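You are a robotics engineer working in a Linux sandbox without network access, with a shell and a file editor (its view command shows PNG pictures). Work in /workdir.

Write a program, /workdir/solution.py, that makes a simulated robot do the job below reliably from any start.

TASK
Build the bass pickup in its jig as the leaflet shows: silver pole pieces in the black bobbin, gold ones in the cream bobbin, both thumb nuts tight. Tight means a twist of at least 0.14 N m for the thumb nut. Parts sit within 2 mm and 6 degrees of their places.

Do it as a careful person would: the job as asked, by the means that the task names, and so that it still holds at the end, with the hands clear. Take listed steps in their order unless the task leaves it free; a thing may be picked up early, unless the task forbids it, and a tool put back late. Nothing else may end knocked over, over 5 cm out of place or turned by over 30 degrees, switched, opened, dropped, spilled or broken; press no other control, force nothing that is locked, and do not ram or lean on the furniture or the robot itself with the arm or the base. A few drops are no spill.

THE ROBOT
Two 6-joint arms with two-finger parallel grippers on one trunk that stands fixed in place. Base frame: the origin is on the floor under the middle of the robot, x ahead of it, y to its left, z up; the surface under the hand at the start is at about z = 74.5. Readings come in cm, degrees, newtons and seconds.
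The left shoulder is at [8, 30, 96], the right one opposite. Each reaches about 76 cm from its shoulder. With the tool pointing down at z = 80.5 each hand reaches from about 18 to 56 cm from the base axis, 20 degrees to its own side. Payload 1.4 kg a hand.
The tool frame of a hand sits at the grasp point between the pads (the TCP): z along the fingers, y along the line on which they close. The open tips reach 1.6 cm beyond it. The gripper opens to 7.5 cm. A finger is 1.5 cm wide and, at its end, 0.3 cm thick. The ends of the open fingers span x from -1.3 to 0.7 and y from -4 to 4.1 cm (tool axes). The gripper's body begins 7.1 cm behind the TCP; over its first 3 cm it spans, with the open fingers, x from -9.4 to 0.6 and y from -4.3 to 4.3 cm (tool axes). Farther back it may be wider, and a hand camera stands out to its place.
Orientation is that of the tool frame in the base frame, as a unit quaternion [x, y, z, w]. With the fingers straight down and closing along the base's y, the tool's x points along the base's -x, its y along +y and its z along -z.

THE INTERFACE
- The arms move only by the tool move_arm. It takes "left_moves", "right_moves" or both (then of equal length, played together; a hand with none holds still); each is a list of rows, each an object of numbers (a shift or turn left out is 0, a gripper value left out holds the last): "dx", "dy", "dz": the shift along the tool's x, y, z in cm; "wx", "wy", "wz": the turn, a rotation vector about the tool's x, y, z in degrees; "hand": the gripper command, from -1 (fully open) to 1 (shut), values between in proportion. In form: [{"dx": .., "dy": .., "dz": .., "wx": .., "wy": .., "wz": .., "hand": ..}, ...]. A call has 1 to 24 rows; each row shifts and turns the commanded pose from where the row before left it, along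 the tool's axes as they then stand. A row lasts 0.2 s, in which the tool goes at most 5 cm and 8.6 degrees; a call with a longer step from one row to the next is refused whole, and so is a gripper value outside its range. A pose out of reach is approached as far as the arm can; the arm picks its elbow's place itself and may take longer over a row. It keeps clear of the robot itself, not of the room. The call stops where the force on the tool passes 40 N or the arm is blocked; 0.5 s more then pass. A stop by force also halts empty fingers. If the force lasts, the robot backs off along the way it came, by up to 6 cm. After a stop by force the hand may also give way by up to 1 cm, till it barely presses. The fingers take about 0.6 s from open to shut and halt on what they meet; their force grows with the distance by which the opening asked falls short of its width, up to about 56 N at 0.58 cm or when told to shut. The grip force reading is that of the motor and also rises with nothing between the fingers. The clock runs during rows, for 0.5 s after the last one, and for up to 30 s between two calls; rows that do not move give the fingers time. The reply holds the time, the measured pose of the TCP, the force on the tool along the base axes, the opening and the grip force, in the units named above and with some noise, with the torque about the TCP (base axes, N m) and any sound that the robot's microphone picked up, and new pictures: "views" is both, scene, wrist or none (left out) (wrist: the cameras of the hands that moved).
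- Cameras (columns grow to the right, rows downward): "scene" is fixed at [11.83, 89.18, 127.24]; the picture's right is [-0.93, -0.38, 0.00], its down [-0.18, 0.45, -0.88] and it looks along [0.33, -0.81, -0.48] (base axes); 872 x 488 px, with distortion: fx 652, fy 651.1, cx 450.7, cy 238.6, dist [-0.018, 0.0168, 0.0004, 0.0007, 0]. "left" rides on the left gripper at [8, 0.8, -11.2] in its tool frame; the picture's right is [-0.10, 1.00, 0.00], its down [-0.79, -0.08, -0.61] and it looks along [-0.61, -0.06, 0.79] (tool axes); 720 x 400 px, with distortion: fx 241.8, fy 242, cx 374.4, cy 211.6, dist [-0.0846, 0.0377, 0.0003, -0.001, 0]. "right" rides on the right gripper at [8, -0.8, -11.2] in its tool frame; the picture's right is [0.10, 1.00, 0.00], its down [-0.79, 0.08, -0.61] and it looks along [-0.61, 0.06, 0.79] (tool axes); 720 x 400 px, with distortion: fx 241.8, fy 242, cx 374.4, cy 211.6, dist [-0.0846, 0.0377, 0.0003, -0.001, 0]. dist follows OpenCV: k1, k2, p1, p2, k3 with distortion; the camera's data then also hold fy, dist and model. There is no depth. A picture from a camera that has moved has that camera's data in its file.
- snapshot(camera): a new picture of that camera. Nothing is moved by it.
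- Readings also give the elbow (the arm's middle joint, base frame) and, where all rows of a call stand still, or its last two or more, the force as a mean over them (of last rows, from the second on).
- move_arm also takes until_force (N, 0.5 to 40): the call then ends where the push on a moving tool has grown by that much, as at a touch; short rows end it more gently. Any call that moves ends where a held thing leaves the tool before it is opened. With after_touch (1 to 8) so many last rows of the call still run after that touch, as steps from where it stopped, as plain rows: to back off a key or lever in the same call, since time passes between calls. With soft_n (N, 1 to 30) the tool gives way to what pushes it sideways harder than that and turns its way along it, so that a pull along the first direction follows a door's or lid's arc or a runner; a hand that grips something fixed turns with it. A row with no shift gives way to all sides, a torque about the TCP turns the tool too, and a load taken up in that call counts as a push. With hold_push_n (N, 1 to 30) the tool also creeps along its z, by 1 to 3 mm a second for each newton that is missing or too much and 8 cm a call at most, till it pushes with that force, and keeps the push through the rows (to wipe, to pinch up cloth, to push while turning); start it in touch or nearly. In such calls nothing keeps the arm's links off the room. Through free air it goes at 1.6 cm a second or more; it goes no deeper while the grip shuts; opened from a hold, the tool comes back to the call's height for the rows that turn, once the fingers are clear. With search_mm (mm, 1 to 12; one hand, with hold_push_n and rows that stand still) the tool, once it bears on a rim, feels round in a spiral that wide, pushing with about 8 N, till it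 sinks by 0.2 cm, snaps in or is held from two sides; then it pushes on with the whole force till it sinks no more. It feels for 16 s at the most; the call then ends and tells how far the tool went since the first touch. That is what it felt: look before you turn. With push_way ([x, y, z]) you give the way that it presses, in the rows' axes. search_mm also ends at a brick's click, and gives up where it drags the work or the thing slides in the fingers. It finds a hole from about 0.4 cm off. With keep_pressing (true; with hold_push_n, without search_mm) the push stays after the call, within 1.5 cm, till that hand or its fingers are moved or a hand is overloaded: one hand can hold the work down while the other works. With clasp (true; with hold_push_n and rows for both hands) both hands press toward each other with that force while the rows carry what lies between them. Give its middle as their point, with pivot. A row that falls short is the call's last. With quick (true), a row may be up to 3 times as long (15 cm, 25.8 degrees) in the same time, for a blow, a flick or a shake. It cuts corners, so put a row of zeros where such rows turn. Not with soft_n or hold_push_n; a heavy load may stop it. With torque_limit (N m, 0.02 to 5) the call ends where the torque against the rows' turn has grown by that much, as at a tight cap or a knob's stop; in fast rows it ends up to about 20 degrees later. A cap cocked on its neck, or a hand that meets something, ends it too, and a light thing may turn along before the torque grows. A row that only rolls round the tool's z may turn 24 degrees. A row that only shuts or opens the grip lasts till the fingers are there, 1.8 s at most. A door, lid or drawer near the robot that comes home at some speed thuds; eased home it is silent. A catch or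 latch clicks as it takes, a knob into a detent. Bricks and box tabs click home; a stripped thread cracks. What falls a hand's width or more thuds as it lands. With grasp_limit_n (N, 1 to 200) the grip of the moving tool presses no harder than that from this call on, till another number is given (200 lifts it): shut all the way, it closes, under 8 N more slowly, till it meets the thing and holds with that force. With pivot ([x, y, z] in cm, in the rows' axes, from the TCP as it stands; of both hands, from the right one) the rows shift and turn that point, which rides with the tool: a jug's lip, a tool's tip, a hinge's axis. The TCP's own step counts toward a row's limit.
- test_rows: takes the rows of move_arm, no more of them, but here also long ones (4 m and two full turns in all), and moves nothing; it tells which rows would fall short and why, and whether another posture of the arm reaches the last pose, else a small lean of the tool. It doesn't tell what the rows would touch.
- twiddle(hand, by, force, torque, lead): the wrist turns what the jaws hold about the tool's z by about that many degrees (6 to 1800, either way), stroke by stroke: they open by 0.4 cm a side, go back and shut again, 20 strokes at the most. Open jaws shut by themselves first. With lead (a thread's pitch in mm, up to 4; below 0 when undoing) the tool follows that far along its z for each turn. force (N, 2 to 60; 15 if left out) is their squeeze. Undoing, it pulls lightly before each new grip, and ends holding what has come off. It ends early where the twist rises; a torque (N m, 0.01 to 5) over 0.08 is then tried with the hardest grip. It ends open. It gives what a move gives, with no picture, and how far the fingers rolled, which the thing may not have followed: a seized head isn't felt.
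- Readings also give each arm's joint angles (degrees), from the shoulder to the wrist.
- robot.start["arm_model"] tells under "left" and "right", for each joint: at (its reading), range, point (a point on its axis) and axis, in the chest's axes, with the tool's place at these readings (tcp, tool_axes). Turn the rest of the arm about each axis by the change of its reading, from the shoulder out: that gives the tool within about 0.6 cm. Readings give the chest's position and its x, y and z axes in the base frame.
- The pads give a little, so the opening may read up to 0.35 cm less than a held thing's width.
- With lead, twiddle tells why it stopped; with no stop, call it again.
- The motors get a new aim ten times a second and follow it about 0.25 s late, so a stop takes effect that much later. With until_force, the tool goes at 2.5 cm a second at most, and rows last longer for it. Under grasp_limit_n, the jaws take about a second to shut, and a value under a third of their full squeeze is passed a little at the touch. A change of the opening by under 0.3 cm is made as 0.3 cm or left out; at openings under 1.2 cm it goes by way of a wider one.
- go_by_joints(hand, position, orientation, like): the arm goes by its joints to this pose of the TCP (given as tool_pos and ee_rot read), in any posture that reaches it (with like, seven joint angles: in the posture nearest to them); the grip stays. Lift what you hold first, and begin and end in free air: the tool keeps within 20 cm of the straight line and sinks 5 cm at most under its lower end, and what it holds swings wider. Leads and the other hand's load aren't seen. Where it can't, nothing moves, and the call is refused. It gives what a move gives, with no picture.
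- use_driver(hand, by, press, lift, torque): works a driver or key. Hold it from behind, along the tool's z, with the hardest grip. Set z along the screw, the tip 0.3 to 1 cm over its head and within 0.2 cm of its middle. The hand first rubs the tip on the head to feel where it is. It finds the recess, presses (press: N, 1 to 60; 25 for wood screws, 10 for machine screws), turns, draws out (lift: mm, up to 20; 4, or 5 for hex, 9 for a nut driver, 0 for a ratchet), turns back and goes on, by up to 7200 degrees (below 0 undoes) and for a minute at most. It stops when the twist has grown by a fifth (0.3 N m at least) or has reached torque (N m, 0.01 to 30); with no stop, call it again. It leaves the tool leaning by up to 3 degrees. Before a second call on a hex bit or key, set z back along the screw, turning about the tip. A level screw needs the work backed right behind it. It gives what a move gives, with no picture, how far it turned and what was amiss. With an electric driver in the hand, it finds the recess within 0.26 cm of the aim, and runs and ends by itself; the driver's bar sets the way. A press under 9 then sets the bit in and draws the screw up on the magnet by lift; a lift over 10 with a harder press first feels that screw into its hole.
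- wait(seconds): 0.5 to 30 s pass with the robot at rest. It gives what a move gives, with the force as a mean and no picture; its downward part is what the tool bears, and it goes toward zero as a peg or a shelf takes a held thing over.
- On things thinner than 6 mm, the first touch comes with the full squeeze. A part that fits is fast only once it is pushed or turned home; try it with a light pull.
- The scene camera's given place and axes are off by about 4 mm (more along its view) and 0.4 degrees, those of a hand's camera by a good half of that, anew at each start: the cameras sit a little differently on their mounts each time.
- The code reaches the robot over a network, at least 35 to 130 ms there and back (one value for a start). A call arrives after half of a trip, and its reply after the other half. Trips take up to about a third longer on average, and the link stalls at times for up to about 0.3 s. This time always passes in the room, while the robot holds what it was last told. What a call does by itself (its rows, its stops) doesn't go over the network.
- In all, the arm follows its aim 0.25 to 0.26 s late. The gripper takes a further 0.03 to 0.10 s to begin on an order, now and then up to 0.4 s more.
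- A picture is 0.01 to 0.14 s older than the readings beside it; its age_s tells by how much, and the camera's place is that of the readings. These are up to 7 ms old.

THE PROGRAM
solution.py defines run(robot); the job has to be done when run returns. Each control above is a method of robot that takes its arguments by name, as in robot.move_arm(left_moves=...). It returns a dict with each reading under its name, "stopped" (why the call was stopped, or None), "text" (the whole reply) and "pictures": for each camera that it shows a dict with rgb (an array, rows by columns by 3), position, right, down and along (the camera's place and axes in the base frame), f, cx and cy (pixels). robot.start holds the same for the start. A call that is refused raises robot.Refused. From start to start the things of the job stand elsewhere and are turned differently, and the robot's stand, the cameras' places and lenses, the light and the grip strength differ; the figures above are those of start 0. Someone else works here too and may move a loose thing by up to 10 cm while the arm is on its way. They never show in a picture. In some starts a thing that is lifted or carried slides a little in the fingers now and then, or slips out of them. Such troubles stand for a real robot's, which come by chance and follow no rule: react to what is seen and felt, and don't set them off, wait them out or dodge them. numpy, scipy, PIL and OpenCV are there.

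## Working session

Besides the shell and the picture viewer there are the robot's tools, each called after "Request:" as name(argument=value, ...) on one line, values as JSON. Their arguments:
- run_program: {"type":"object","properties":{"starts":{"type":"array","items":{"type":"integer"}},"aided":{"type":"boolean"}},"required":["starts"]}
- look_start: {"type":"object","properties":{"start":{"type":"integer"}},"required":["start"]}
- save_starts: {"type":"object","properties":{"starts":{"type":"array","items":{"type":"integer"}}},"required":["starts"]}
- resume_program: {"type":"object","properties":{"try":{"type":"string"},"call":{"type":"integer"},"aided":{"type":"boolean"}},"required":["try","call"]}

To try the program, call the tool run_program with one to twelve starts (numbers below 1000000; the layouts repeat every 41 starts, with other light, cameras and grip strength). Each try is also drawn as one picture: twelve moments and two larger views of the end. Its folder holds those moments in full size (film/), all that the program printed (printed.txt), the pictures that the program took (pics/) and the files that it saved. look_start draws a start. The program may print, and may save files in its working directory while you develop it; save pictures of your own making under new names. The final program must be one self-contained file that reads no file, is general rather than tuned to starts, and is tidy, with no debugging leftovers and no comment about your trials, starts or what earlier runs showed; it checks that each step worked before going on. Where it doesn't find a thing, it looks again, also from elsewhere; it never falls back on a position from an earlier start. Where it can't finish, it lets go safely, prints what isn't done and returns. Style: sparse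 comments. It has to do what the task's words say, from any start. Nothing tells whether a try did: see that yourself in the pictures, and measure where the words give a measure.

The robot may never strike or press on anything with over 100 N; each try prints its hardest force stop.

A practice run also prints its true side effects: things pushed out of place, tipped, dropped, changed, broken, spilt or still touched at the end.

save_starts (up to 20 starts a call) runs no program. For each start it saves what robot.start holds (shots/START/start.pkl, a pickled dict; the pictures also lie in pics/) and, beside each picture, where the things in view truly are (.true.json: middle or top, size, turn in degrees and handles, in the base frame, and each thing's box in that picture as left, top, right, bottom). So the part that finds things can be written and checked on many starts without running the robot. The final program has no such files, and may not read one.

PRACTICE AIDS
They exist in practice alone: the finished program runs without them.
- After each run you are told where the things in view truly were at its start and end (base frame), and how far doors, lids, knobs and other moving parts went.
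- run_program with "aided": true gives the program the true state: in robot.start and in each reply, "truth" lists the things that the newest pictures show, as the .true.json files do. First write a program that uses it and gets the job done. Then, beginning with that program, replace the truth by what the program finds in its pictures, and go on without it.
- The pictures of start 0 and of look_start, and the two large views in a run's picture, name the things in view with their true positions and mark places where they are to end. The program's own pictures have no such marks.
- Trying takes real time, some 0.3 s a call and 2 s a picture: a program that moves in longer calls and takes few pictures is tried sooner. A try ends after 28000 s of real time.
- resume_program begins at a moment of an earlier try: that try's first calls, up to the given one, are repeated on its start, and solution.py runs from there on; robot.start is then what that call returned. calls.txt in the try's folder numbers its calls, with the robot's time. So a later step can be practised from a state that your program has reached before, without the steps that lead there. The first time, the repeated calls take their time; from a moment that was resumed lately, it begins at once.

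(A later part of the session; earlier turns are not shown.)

```bash
cd /workdir; cat src/arm.py src/shapes.py
```

```text
from board import *

# A finger's outline as its camera sees it (tool axes, y from the pad outward).
FINGER = np.array([(0.825, 1.664, -4.2), (0.74, 0.629, -1.481), (0.717, 0.16, 1.219), (0.602, -0.055, 1.29), (-0.379, -0.072, 1.24),
                   (-1.572, -0.094, -0.206), (-3.648, 0.045, -2.523)])
JOINT_AXES = (2, 1, 1, 1, 0, 2)
SMALLEST_STEP = np.array([0.03, 0.04, 0.06, 0.08, 0.1, 0.3])
FULL_OPENING = 7.5


def finger_edges(width):
    out = []
    for s in (1, -1):
        Y = (FINGER + [0, width / 2, 0]) * [1, s, 1]
        ways = [(0, s, 0)] * 2 + [(0.6, 0, 0.8)] + [(0, -s, 0)] * 3
        out += [segment(a, b, way, 0.25) for a, b, way in zip(Y, Y[1:], ways)]
    return np.concatenate(out)


def finger_border(inner, outer):
    top = inner.max(-1)
    return (np.ptp(inner, axis=-1) < 0.3 * top + 8) & (top < 110) & (outer.sum(-1) > 1.25 * inner.sum(-1))


def gravity_torques(hand, q):
    T, chain = forward(hand, q, True)
    p = [link[:3, 3] for link in chain]
    masses = [((p[1] + p[2]) / 2, 1.3, 1), ((p[2] + p[3]) / 2, 1.0, 2), (p[4], 0.7, 3), (move(T, [-4.4, 0, -11]), 0.9, 5)]
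    return np.array([sum(np.cross(c - p[j], [0, 0, -0.0981 * m]) @ chain[j][:3, JOINT_AXES[j]] for c, m, last in masses if j <= last)
                     for j in range(6)])


def twist(T, origin):
    """The turn and shift, in outer axes, that take origin to T."""
    return np.r_[rotvec(T[:3, :3] @ origin[:3, :3].T), T[:3, 3] - origin[:3, 3]]


class Arm:
    """One arm. A Kalman filter learns from the pictures where the hand truly is for given readings.

    Its state: base (6), joint zeros (6), joint sag (6), joint play (6), camera mount (6), passing joint errors (6), zoom.
    """

    def __init__(self, robot, hand, board):
        self.robot, self.hand, self.board = robot, hand, board
        self.q, self.slack = None, np.zeros(6)
        self.passing = np.array([0.12, 0.12, 0.15, 0.2, 0.25, 0.25])
        self.x = np.r_[np.zeros(12), 0, 0.1, 0.1, 0.7, 0.7, 0, np.zeros(19)]
        self.P = np.diag(np.r_[0.2, 0.2, 0.5, 0.8, 0.8, 0.4, [2.5] * 6, 0, 0.1, 0.15, 0.5, 0.8, 0, 0.1, 0.03, 0.03, 0.05, 0.15, 0.15,
                               [0.4] * 3, [0.4] * 3, self.passing, 0.7] ** 2)
        self.take(robot.start)
        self.command, self.lag = None, np.array([0.3, 1.05, 0.5, 0.4, 0.5, 0.42])
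        self.given_mount = inv(self.read) @ View(robot.start["pictures"][hand]).given
        self.mount, self.mount_spread = self.given_mount.copy(), np.diag([0.15, 0.15, 0.15, 0.45, 0.25, 0.5, 0.001]) ** 2

    def take(self, reply):
        self.reply, self.width = reply, reply[self.hand + "_grip_width"]
        s, a = SIDE[self.hand], reply[self.hand + "_joint angles"]
        q = np.array([-s * a[0], a[1], a[3], a[4], s * (a[5] - 90), s * a[6]])
        T, chain = forward(self.hand, q, True)
        J = np.radians([np.cross(link[:3, k], T[:3, 3] - link[:3, 3]) for link, k in zip(chain, JOINT_AXES)]).T
        q = q + J.T @ np.linalg.solve(J @ J.T + 0.04 * np.eye(3), reply[self.hand + "_tool_pos"] - T[:3, 3])
        self.read = forward(self.hand, q)
        if self.q is not None:
            self.slack = np.clip(self.slack + (q - self.q) / 0.25, -1, 1)
            keep = np.ones(37)
            keep[30:36] = np.exp(-np.linalg.norm(q - self.q) / 40 - np.abs(q - self.q).clip(0, 1) / 8)
            self.x, self.P = self.x * keep, self.P * np.outer(keep, keep)
            self.P[30:36, 30:36] += np.diag(self.passing ** 2 * (1 - keep[30:36] ** 2))
        self.q = q

    def camera_at(self, q, x=None, torques=None):
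        x = self.x if x is None else x
        torques = gravity_torques(self.hand, q) if torques is None else torques
        T = forward(self.hand, q + x[6:12] + x[12:18] * torques + x[18:24] * self.slack + x[30:36])
        return frame(rot(x[:3]), x[3:6]) @ inv(self.board) @ T @ self.given_mount @ frame(rot(x[24:27]), x[27:30])

    def tool_at(self, q):
        return self.camera_at(q) @ inv(self.mount)

    @property
    def pose(self):
        return self.tool_at(self.q)

    def reading_for(self, T):
        """The read pose at which the tool is truly at T."""
        read = self.board @ T
        for _ in range(4):
            read = read @ inv(self.tool_at(joints(self.hand, read)[0])) @ T
        return read

    def look(self, picture=None):
        """Takes a picture and learns the hand's place from the board in it."""
        view = View(picture or self.robot.snapshot(camera=self.hand)["pictures"][self.hand])
        torques = gravity_torques(self.hand, self.q)
        view.T, view.f = self.camera_at(self.q), view.f * (1 + self.x[36] / 100)
        H = np.zeros((7, 37))
        H[:6] = np.stack([twist(self.camera_at(self.q, self.x + d, torques), view.T) for d in 0.01 * np.eye(37)], 1) / 0.01
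        H[6, 36] = 1
        S = H @ self.P @ H.T + np.diag([0.03, 0.03, 0.03, 0.01, 0.01, 0.01, 0.01]) ** 2
        doubt = math.sqrt(np.trace(S[:3, :3])) * 4.2 + math.sqrt(np.trace(S[3:6, 3:6])) * 10
        change, spread, view.agree = fit_camera(view, S, max(2 * doubt, 10))
        view.spread, view.change = spread, change
        K = self.P @ H.T @ np.linalg.inv(S)
        self.x, self.P = self.x + K @ change, self.P - K @ (S - spread) @ K.T
        left = twist(view.T, self.camera_at(self.q))
        self.x = self.x + K @ np.r_[left, 0]
        if self.width > FULL_OPENING - 0.1:
            self.find_fingers(view)
        view.tool = view.T @ inv(self.mount)
        view.hands = [(view.tool, self.width)]
        return view

    def find_fingers(self, view):
        def measure(view, reach):
            E = finger_edges(self.width)
            uv, n, ok = in_picture(view, E)
            off, contrast = seek(view, uv, n, reach, finger_border)
            ok &= contrast > 0
            return E[ok, 0], (uv + off[:, None] * n)[ok], n[ok]

        seen, zoom, view.T = view.T, view.f, self.mount
        _, spread, agree = fit_camera(view, self.mount_spread, 60 * math.sqrt(self.mount_spread[5, 5]), measure)
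        if agree > 45:
            self.mount, self.mount_spread = view.T, spread + np.diag([0.01] * 6 + [0]) ** 2
        view.T, view.f = seen, zoom

    def play(self, commands, grip=None, **options):
        """Sends commanded poses (base frame) as rows. Gives the reason if the call was stopped."""
        rows, last = [], self.command
        for T in commands:
            d = twist(T, last)
            n = max(1, math.ceil(max(np.linalg.norm(d[:3]) / 8.3, np.linalg.norm(d[3:]) / 4.8)))
            for k in range(n):
                step = inv(shifted(last, d * k / n)) @ shifted(last, d * (k + 1) / n)
                rows.append(dict(zip(("dx", "dy", "dz", "wx", "wy", "wz"), np.r_[step[:3, 3], rotvec(step[:3, :3])].tolist())))
            last = T
        if grip is not None:
            rows[0]["hand"] = float(np.clip(1 - 2 * grip / FULL_OPENING, -1, 1))
        for k in range(0, len(rows), 24):
            self.take(self.robot.move_arm(**{self.hand + "_moves": rows[k:k + 24]}, **options))
            if self.reply["stopped"]:
                stopped = self.reply["stopped"]
                self.sync()
                return stopped
        self.command = last
        return None

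    def sync(self):
        """Makes the commanded pose known again."""
        self.command = self.read
        self.take(self.robot.go_by_joints(hand=self.hand, position=self.read[:3, 3].tolist(),
                                          orientation=Rotation.from_matrix(self.read[:3, :3]).as_quat().tolist()))

    def follow(self, path, free=True, **options):
        """Leads the joints through the readings in path, each commanded ahead by what its friction holds it back."""
        lead = np.clip((joints(self.hand, self.command)[0] - self.q) / self.lag, -1, 1)
        lead = np.where(np.abs(path[-1] - self.q) < SMALLEST_STEP, 0, lead)
        commands, last, start = [], self.q, self.q
        for q in path:
            lead, last = np.clip(lead + (q - last) / SMALLEST_STEP * 2 * (np.abs(np.array(path) - start).max(0) > SMALLEST_STEP), -1, 1), q
            commands.append(forward(self.hand, q + lead * self.lag))
        stopped = self.play(commands, **options)
        if free and not stopped and last[2] > 50:
            short = np.clip(last - self.q, -0.5, 0.5) * (np.abs(lead) > 0.99) * (np.abs(self.q - start) > 1.0)
            self.lag = np.clip(self.lag + 0.15 * short * lead, 0.1, 2.0)
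        return stopped

    def joints_for(self, T):
        return joints(self.hand, self.reading_for(T))[0]

    def line(self, T, step=1.5, **options):
        start = self.pose
        d = twist(T, start)
        n = max(1, math.ceil(max(np.linalg.norm(d[:3]) / (4 * step), np.linalg.norm(d[3:]) / step)))
        return self.follow([self.joints_for(shifted(start, d * k / n)) for k in range(1, n + 1)], **options)

    def nudge(self, shift, point=(0, 0, 0), **options):
        """Shifts a point of the tool by a little, with as few joints as will do."""
        here = move(self.pose, point)
        J = np.stack([move(self.tool_at(self.q + np.eye(6)[j] * 0.1), point) - here for j in (0, 1, 3)], 1) / 0.1
        q = self.q.copy()
        q[[0, 1, 3]] += np.linalg.solve(J, shift)
        return self.follow([q], **options)

    def settle(self, goal, point=(0, 0, 0), tolerance=(0.04, 0.04, 0.15), tries=6):
        for _ in range(tries):
            miss = goal - move(self.pose, point)
            if (np.abs(miss) < tolerance).all():
                return True
            miss[2] *= abs(miss[2]) > tolerance[2]
            self.nudge(miss, point)
        return False

    def grip(self, width, force=200):
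        return self.play([self.command], width, grasp_limit_n=force)
from arm import *
from scipy.spatial import ConvexHull


class Prism:
    """An upright prism with a rounded rectangle for its section."""

    def __init__(self, hx, hy, r, z0, z1, step=0.3):
        self.core, self.r, self.z0, self.z1 = np.array([hx - r, hy - r]), r, z0, z1
        P, N, n = [], [], max(2, round(r * 1.57 / min(step, 0.45 * r)))
        corners = self.core * [(1, 1), (-1, 1), (-1, -1), (1, -1), (1, 1)]
        for k in range(4):
            for a in np.pi / 2 * (k + (np.arange(n) + 0.5) / n):
                N.append((math.cos(a), math.sin(a)))
                P.append(corners[k])
            m = round(np.linalg.norm(corners[k + 1] - corners[k]) / step)
            for t in (np.arange(m) + 0.5) / max(m, 1):
                N.append((-math.sin(np.pi / 2 * k), math.cos(np.pi / 2 * k)))
                P.append(corners[k] + t * (corners[k + 1] - corners[k]))
        self.normal = np.c_[N, np.zeros(len(N))]
        self.rim = np.c_[P, np.zeros(len(N))] + r * self.normal
        self.points = np.concatenate([self.rim + [0, 0, z0], self.rim + [0, 0, z1]])

    def across(self, P):
        d = np.abs(P[..., :2]) - self.core
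        return np.linalg.norm(np.maximum(d, 0), axis=-1) + np.minimum(d.max(-1), 0) - self.r

    def distance(self, P):
        a, b = self.across(P), np.maximum(self.z0 - P[..., 2], P[..., 2] - self.z1)
        return np.hypot(np.maximum(a, 0), np.maximum(b, 0)) + np.minimum(np.maximum(a, b), 0)

    def outline(self, eye):
        facing = ((eye - self.rim) * self.normal).sum(1) > 0
        along = self.normal[:, [1, 0, 2]] * [-1, 1, 0]
        out = []
        for z, s in ((self.z0, -1), (self.z1, 1)):
            on = facing != ((eye[2] - z) * s > 0)
            out.append(np.stack([self.rim + [0, 0, z], along, unit(self.normal + [0, 0, s])], 1)[on])
        if self.z1 - self.z0 > 0.5:
            for corner in np.unique(self.core * [(1, 1), (-1, 1), (-1, -1), (1, -1)], axis=0):
                d = eye[:2] - corner
                for s in (1, -1):
                    a = math.atan2(d[1], d[0]) + s * math.acos(self.r / max(np.linalg.norm(d), self.r))
                    n = np.array([math.cos(a), math.sin(a)])
                    if (n * corner >= 0).all():
                        p = corner + self.r * n
                        out.append(segment((*p, self.z0), (*p, self.z1), (*n, 0), 0.2))
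        return np.concatenate(out)

    def hides(self, eye, P):
        d = unit(eye - P)
        dz = np.where(np.abs(d[:, 2]) < 1e-6, 1e-6, d[:, 2])
        t = np.sort(np.clip((np.array([self.z0 + 0.01, self.z1 - 0.01]) - P[:, 2:]) / dz[:, None], 0, 2 * (self.core.max() + self.r) + 1), 1)
        steps = t[:, :1] + (t[:, 1:] - t[:, :1]) * np.linspace(0, 1, 8)
        return (t[:, 1] > t[:, 0]) & (self.across(P[:, None] + steps[..., None] * d[:, None]).min(1) < -0.02)


class Shape:
    def __init__(self, name, solids, holes=(), creases=()):
        self.name, self.solids = name, solids
        self.holes = [(circle(c, r, 12, -1), np.sign(side)) for c, r, side in holes]
        self.creases = [solids[k] for k in creases]
        self.points = np.concatenate([s.points for s in solids])
        self.size = np.ptp(self.points, axis=0)
        self.radius = np.linalg.norm(self.points, axis=1).max()

    def distance(self, P):
        return np.min([s.distance(P) for s in self.solids], 0)

    def edges(self, eye):
        """The edges that an eye at this place sees."""
        E = [s.outline(eye) for s in self.solids] + [h for h, side in self.holes if unit(eye - h[0, 0])[2] * side > 0.25]
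        for s in self.creases:
            facing = ((eye - s.rim) * s.normal).sum(1) > 0
            for z, side in ((s.z0, -1), (s.z1, 1)):
                if unit(eye - [0, 0, z])[2] * side > 0.25:
                    E.append(np.stack([s.rim + [0, 0, z], s.normal[:, [1, 0, 2]] * [-1, 1, 0], s.normal], 1)[facing])
        E = np.concatenate(E)
        if len(self.solids) > 1:
            E = E[~np.any([s.hides(eye, E[:, 0]) for s in self.solids], 0)]
        return E


HOLE_ROW, ROW, STUD = (-2.85, -0.95, 0.95, 2.85), 1.19, 6.05
POLE = Shape("pole", [Prism(0.475, 0.475, 0.475, -1.1, 1.1)], creases=[0])
NUT = Shape("nut", [Prism(1.1, 1.1, 1.1, 0.5, 1.5), Prism(0.5, 0.5, 0.5, -1.3, 0.5), Prism(0.7, 0.7, 0.7, -1.5, -1.3)], creases=[0])
BOBBIN = Shape("bobbin", [Prism(1.1, 4.4, 0.5, 0.5, 0.65), Prism(1.1, 4.4, 0.5, -0.65, -0.5)],
               [((0, y, 0.65 * s), 0.49, s) for y in HOLE_ROW for s in (1, -1)])
COVER = Shape("cover", [Prism(2.675, 4.85, 0.4, -1.0, 1.0), Prism(0.9, 6.9, 0.4, -1.0, -0.8)],
              [((x, y, 1.0), 0.54, 1) for y in HOLE_ROW for x in (ROW, -ROW)] + [((0, y, -0.8), 0.26, 1) for y in (STUD, -STUD)])


def hull_planes(points):
    return np.unique(ConvexHull(points).equations.round(4), axis=0)


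FINGER_SOLID = np.array([(x, y, z) for x, t, z in ((0.65, 0.3, 1.6), (-0.6, 0.3, 1.6), (-1.9, 0.4, 0), (0.7, 1.7, -4.2), (0.7, 2.7, -6.5),
                                                    (-3.9, 0.6, -2.3), (-9.4, 1.5, -5.5), (-9.4, 2.7, -7)) for y in (0, t)])
FINGER_PLANES = hull_planes(np.r_[FINGER, FINGER[3:] + [0, 0.25, 0], [(0.8, 2.8, -6.5), (0.8, 0.3, -6.5), (-9, 0.3, -6.5)]])
BODY_PLANES = hull_planes([(x, y, z) for x in (-9.4, 0.8) for y in (-6.6, 6.6) for z in (-6.0, -10.0)])


def behind(planes, eye, P, grow=0.0):
    """Whether the convex solid lies between the eye and each point."""
    a, b = planes[:, :3] @ eye + planes[:, 3] - grow, P @ planes[:, :3].T + planes[:, 3] - grow
    t = a / np.where(np.abs(a - b) < 1e-9, 1e-9, a - b)
    near, far = np.where(a > b, t, 0).max(1), np.where(a < b, t, 1).min(1)
    return (np.maximum(near, 0) < np.minimum(far, 1)) & ~((a > 0) & (b > 0)).any(1)


def behind_hand(tool_pose, width, eye, P, grow=0.08):
    back = inv(tool_pose)
    eye, P = move(back, eye), move(back, P)
    hidden = behind(BODY_PLANES, eye, P)
    for s in (1, -1):
        hidden |= behind(FINGER_PLANES, eye * [1, s, 1] - [0, width / 2, 0], P * [1, s, 1] - [0, width / 2, 0], grow)
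    return hidden


def visible_edges(shape, T, view, others=()):
    eye = view.T[:3, 3]
    E = shape.edges(move(inv(T), eye))
    W = np.stack([move(T, E[:, 0]), E[:, 1] @ T[:3, :3].T, E[:, 2] @ T[:3, :3].T], 1)
    uv, n, ok = in_picture(view, W)
    for tool_pose, width in view.hands:
        ok &= ~behind_hand(tool_pose, width, eye, W[:, 0])
    for lo, hi in RACKS + [BOARD, JIG]:
        ok &= ~hits_box(eye, W[:, 0] + [0, 0, 0.1], lo, hi)
    for other, at in others:
        back = inv(at)
        for solid in other.solids:
            ok &= ~solid.hides(move(back, eye), move(back, W[:, 0]))
    return E[ok, 0], uv[ok], n[ok]


def fit_part(shape, T, spread, views, reach, others=()):
    """Moves a part's pose onto its edges in the views. Gives the pose, its covariance and the share of edges found.

    The spread is over turns and shifts along the outer axes; reach is how far off the pose may be, in cm.
    """
    prior, x, share = np.linalg.inv(spread), np.zeros(6), 0.0
    H = prior
    for r in [r for r in (1.0, 0.65, 0.42, 0.28, 0.18) if r < 1.25 * reach] + [0.12, 0.1]:
        found, total = [], 0
        for view in views:
            P, uv, n = visible_edges(shape, shifted(T, x), view, others)
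            if len(P):
                pixels = max(1.5, r * view.f[0] / np.linalg.norm(T[:3, 3] - view.T[:3, 3]))
                off, contrast = seek(view, uv, n, pixels, least=5.0)
                on = contrast > 0
                found.append((view, P[on], (uv + off[:, None] * n)[on], n[on], contrast[on] / (contrast[on] + 10), pixels))
                total += len(P)
        if sum(len(f[1]) for f in found) < 6:
            return shifted(T, x), spread, 0.0

        def misses(x):
            at = shifted(T, x)
            return np.concatenate([((view.project(move(at, P)) - q) * n).sum(1) for view, P, q, n, _, _ in found])

        trust = np.concatenate([f[4] for f in found])
        pixels = np.concatenate([np.full(len(f[1]), f[5]) for f in found])
        for scale in (0.6, 0.35, 0.25):
            e = misses(x)
            J = np.stack([misses(x + d) - e for d in 0.002 * np.eye(6)], 1) / 0.002
            w = trust / (1 + (e / (scale * pixels)) ** 2) / np.maximum(1.0, pixels / 2)
            H = J.T @ (J * w[:, None]) + prior
            x = x - np.linalg.solve(H, J.T @ (w * e) + prior @ x)
        share = (trust * np.exp(-(misses(x) / 0.7) ** 2)).sum() / total
    return shifted(T, x), np.linalg.inv(H), share
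```

```bash
cd /workdir; cat src/room.py src/rig.py src/dbg.py src/mont.py
```

```text
from shapes import *


def lattice(*axes):
    return np.stack(np.meshgrid(*axes, indexing="ij"), -1).reshape(-1, len(axes))


def raised(T, dz):
    return frame(None, (0, 0, dz)) @ T


# Sections of a finger: z, back edge, thickness.
FINGER_SECTIONS = [(1.6, -0.6, 0.3), (1.2, -0.9, 0.34), (0.8, -1.25, 0.4), (0.4, -1.6, 0.46), (0.0, -1.9, 0.52), (-0.6, -2.4, 0.62),
                   (-1.3, -3.05, 0.75), (-2.3, -3.9, 1.1), (-3.3, -5.0, 1.5), (-4.2, -6.2, 1.85), (-5.5, -9.4, 2.4)]
FINGER_POINTS = np.array([(x, y, z) for z, back, thick in FINGER_SECTIONS for x in np.linspace(0.65, back, 4)
                          for y in (0.0, 0.3 + (thick - 0.3) * (1 - 0.6 * (0.65 - x) / (0.65 - back)))])
BODY_POINTS = np.concatenate([lattice(np.linspace(-9.4, 0.7, 6), np.linspace(-4.3, 4.3, 6), [-7.0, -10.0]),
                              lattice([-14.0, -9.0, -4.4, -1.4], [-3.0, 0.0, 3.0], [-14.0, -17.0, -20.0]),
                              lattice([7.4, 9.0, 10.7], [-2.1, -0.7, 0.7, 2.1], [-10.3, -13.2]), lattice([2.0, 3.5, 5.0, 6.5], [0.0], [-11.0])])


def finger_points(*widths):
    return np.concatenate([(FINGER_POINTS + [0, w / 2, 0]) * [1, s, 1] for w in widths for s in (1, -1)])


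def support(x, y):
    """The height of the table, the board and its fittings."""
    z = np.full(np.shape(x), TABLE)
    for lo, hi in [BOARD] + RACKS + [JIG, JIG_RIM]:
        z = np.where((x > lo[0]) & (x < hi[0]) & (y > lo[1]) & (y < hi[1]), hi[2], z)
    return z


class Room:
    """Height maps of all that the hands must keep clear of, grown sideways by each of MARGINS."""

    CELL, CORNER, MARGINS = 0.125, np.array([-60.0, -75.0]), (0.14, 0.4, 1.0)

    def __init__(self, board):
        x, y = np.meshgrid(*(np.arange(c, -c, self.CELL) for c in self.CORNER), indexing="ij")
        bx, by = move(board, np.stack([x, y, 0 * x], -1)).transpose(2, 0, 1)[:2]
        leaflet = np.clip(2.0 * (x - 17.6) + TABLE, TABLE, 27.0) * (np.abs(y) < 33)
        shirt = np.clip(1.3 * (12.0 - np.hypot(x - 1.0, y - 52.0)) + TABLE, TABLE, 8.8)
        beam = np.where((bx < 14.6) & (np.abs(by) < 44.5), 11.2, TABLE)
        posts = np.where((np.hypot(bx - 6, np.abs(by) - 30) < 6.5) | (np.hypot(bx + 4, by) < 6), 50.0, TABLE)
        piano = np.where(y < -60, 30.0, TABLE)
        self.fixed = np.float32(np.max([support(x, y), np.where(leaflet > 0, leaflet, TABLE), shirt, beam, posts, piano], 0))
        self.update([])

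    def update(self, things):
        z = self.fixed.copy()
        for shape, T in things:
            for solid in shape.solids:
                P = move(T, solid.points)
                cells = np.int32(np.round((P[:, 1::-1] - self.CORNER[::-1]) / self.CELL))
                lo = np.maximum(cells.min(0), 0)
                patch = z[lo[1]:cells[:, 1].max() + 1, lo[0]:cells[:, 0].max() + 1]
                if patch.size:
                    mask = cv2.fillConvexPoly(np.zeros(patch.shape, np.uint8), cv2.convexHull(cells - lo), 1) > 0
                    patch[mask] = np.maximum(patch[mask], P[:, 2].max())
        sizes = [2 * round(m / self.CELL) + 1 for m in self.MARGINS]
        self.maps = [cv2.dilate(z, cv2.getStructuringElement(cv2.MORPH_ELLIPSE, (n, n))) for n in sizes]

    def gaps(self, T, P, levels):
        """For poses T, the least height of the points P over the maps of these levels."""
        W = P @ np.swapaxes(T[..., :3, :3], -1, -2) + T[..., None, :3, 3]
        cell = np.clip(np.rint((W[..., :2] - self.CORNER) / self.CELL).astype(int), 0, np.array(self.fixed.shape) - 1)
        return [(W[..., 2] - self.maps[k][cell[..., 0], cell[..., 1]]).min(-1) for k in levels]

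    def clearance(self, T, width, load=None):
        return self.gaps(T, np.concatenate([finger_points(width), BODY_POINTS] + ([] if load is None else [load])), [2])[0]


JOINT_LOW, JOINT_HIGH = np.array([-100, -80, 0, -86, -80, -115]), np.array([100, 114, 168, 86, 80, 115])
LONGEST = 50.9


def strain(hand, T):
    """How awkward the arm's posture is at these poses in the base frame; inf where it cannot get."""
    q, stretch = joints(hand, T)
    spare = np.minimum(q - JOINT_LOW, JOINT_HIGH - q)[..., [0, 1, 3, 4, 5]].min(-1)
    cost = np.maximum(stretch - 46.5, 0) ** 2 / 6 + np.maximum(1 - spare / 12, 0) ** 2 * 2 + np.maximum(q[..., 2] - 140, 0) / 15
    return np.where((stretch < LONGEST) & (spare > 0) & (q[..., 2] < JOINT_HIGH[2]), cost, np.inf)
from room import *

HANDS = tuple(SIDE)


class Trouble(Exception):
    """A step did not go as planned."""


def tools(yaws, leans, sides=(0.0,)):
    return np.array([frame(tool(*angles)) for angles in lattice(yaws, leans, sides)])


class Rig:
    """The robot at its table: both arms and the way from place to place."""

    def __init__(self, robot):
        self.robot = robot
        self.board = find_board(View(robot.start["pictures"]["scene"]))
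        self.room = Room(self.board)
        self.arms = {hand: Arm(robot, hand, self.board) for hand in HANDS}
        for hand, arm in self.arms.items():
            arm.look(robot.start["pictures"][hand])
            arm.sync()
        self.busy = set(HANDS)

    def use(self, hand):
        """Gives this arm, with the other one out of the way."""
        for other in self.busy - {hand}:
            self.park(self.arms[other])
        self.busy = {hand}
        return self.arms[hand]

    def park(self, arm):
        s = SIDE[arm.hand]
        self.travel(arm, inv(self.board) @ frame(tool(25 * s, 0), (30, 42 * s, 99)))

    def travel(self, arm, goal, load=None):
        """Up, across by the joints at a height that is clear, and down."""
        start = arm.pose
        for height in np.arange(min(start[2, 3], goal[2, 3]), 32, 1.5):
            stops = [arm.joints_for(raised(T, max(height - T[2, 3], 0))) for T in (start, goal)]
            across = np.array([arm.tool_at(q) for q in self.between(arm, *stops, 3.0)])
            if self.room.clearance(across, arm.width, load).min() > 1.5:
                break
        path = [arm.q]
        for T in self.steps(start, max(height - start[2, 3], 0)):
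            path.append(arm.joints_for(T))
        path += self.between(arm, path[-1], stops[1], 7.0)
        path += [arm.joints_for(T) for T in self.steps(goal, max(height - goal[2, 3], 0))[-2::-1] + [goal]]
        stopped = arm.follow(path[1:])
        if stopped:
            raise Trouble(stopped)

    @staticmethod
    def steps(T, rise):
        n = math.ceil(rise / 2.0)
        return [raised(T, rise * (k + 1) / n) for k in range(n)]

    @staticmethod
    def between(arm, a, b, step):
        span = np.linalg.norm(forward(arm.hand, a)[:3, 3] - forward(arm.hand, b)[:3, 3])
        n = max(1, math.ceil(max(np.abs(b - a).max(), 2 * span) / step))
        return [a + (b - a) * (k + 1) / n for k in range(n)]

    def viewpoints(self, hand, target, distance, turn=0.0):
        """Poses from which the hand's camera has the target in free sight, the best first."""
        arm, back = self.arms[hand], inv(self.board)
        toward = np.asarray(target, float)[:2] - move(back, (6.0, 30.0 * SIDE[hand], 0))[:2]
        angles = lattice(np.arange(-60, 61, 15), np.arange(-20, 66, 5), [distance, 1.25 * distance, 1.6 * distance])
        T = np.array([frame(tool(math.degrees(math.atan2(toward[1], toward[0])) + yaw, lean)) for yaw, lean, _ in angles])
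        sight = arm.mount[:3, 3] + angles[:, 2:] * (arm.mount[:3, :3] @ unit([0, -0.42, 1]))
        T[:, :3, 3] = target - np.einsum("nij,nj->ni", T[:, :3, :3], sight)
        cost = strain(hand, self.board @ T) + np.abs(angles[:, 0] - turn) / 30 + np.abs(angles[:, 1]) / 25 + 5 * (angles[:, 2] / distance - 1)
        cost[self.room.clearance(T, FULL_OPENING) < 2.5] = np.inf
        order = [k for k in np.argsort(cost) if np.isfinite(cost[k])]
        return T[order], cost[order]

    def survey(self, distance=24.0):
        """Pictures of the whole table from both hands."""
        views = []
        for hand in HANDS:
            arm, s = self.use(hand), SIDE[hand]
            arm.grip(FULL_OPENING)
            for k, y in enumerate((-9 * s, 10 * s, 29 * s)):
                for x in (-19.0, -6.0, 7.0)[::1 if k % 2 else -1]:
                    poses = self.viewpoints(hand, (x, y, 0), distance)[0]
                    if len(poses):
                        self.travel(arm, poses[0])
                        views.append(arm.look())
        return views
from shapes import *
from mont import *
np.set_printoptions(precision=2,suppress=True,linewidth=220)
def overlay(view,items,centre,half=3.0,size=240,others=(),g=.7,raw=False):
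    """zoomed crop round a world point with the model edges drawn"""
    c=view.project(np.array(centre,float)); r=half*view.f[0]/np.linalg.norm(np.array(centre)-view.T[:3,3]); k=size/(2*r)
    M=np.array([[k,0,size/2-k*c[0]],[0,k,size/2-k*c[1]]])
    im=cv2.warpAffine(view.rgb[...,::-1],M,(size,size),flags=cv2.INTER_CUBIC); im=(255*(im/255.)**g).astype(np.uint8)
    if not raw:
      for shape,T in items:
        for a in visible_edges(shape,T,view,others)[1]:
            p=M@np.r_[a,1]
            if abs(p).max()<2000: cv2.circle(im,tuple(np.int32(p*8)),8,(255,0,255),-1,cv2.LINE_AA,3)
    return im
def ang(T):
    return np.r_[T[:3,3],rotvec(T[:3,:3])]
SH={'wound bobbin':BOBBIN,'pole piece':POLE,'thumb nut':NUT,'bass pickup cover':COVER}
import cv2, numpy as np, pickle, sys
def load(f):
    if f.endswith('.pkl'): return pickle.load(open(f,'rb'))['rgb'][...,::-1].copy()
    return cv2.imread(f)
def mont(ims,cols,out='/workdir/tmp/m.png',scale=1,labels=None):
    ims=[cv2.resize(i,None,fx=scale,fy=scale,interpolation=cv2.INTER_CUBIC if scale>1 else cv2.INTER_AREA) if scale!=1 else i.copy() for i in ims]
    h=max(i.shape[0] for i in ims); w=max(i.shape[1] for i in ims)
    rows=-(-len(ims)//cols); M=np.zeros((rows*h,cols*w,3),np.uint8)
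    for k,i in enumerate(ims):
        if labels: cv2.putText(i,str(labels[k]),(4,16),0,.55,(0,255,255),1,cv2.LINE_AA)
        M[k//cols*h:k//cols*h+i.shape[0],k%cols*w:k%cols*w+i.shape[1]]=i
    cv2.imwrite(out,M)
if __name__=='__main__':
    mont([load(f) for f in sys.argv[3:]],int(sys.argv[1]),scale=float(sys.argv[2]),labels=[f.split('/')[-1] for f in sys.argv[3:]])
def crop(f,x0,y0,x1,y1,g=1.0):
    im=load(f)[y0:y1,x0:x1]
    return (255*(im/255.)**g).astype(np.uint8)
```

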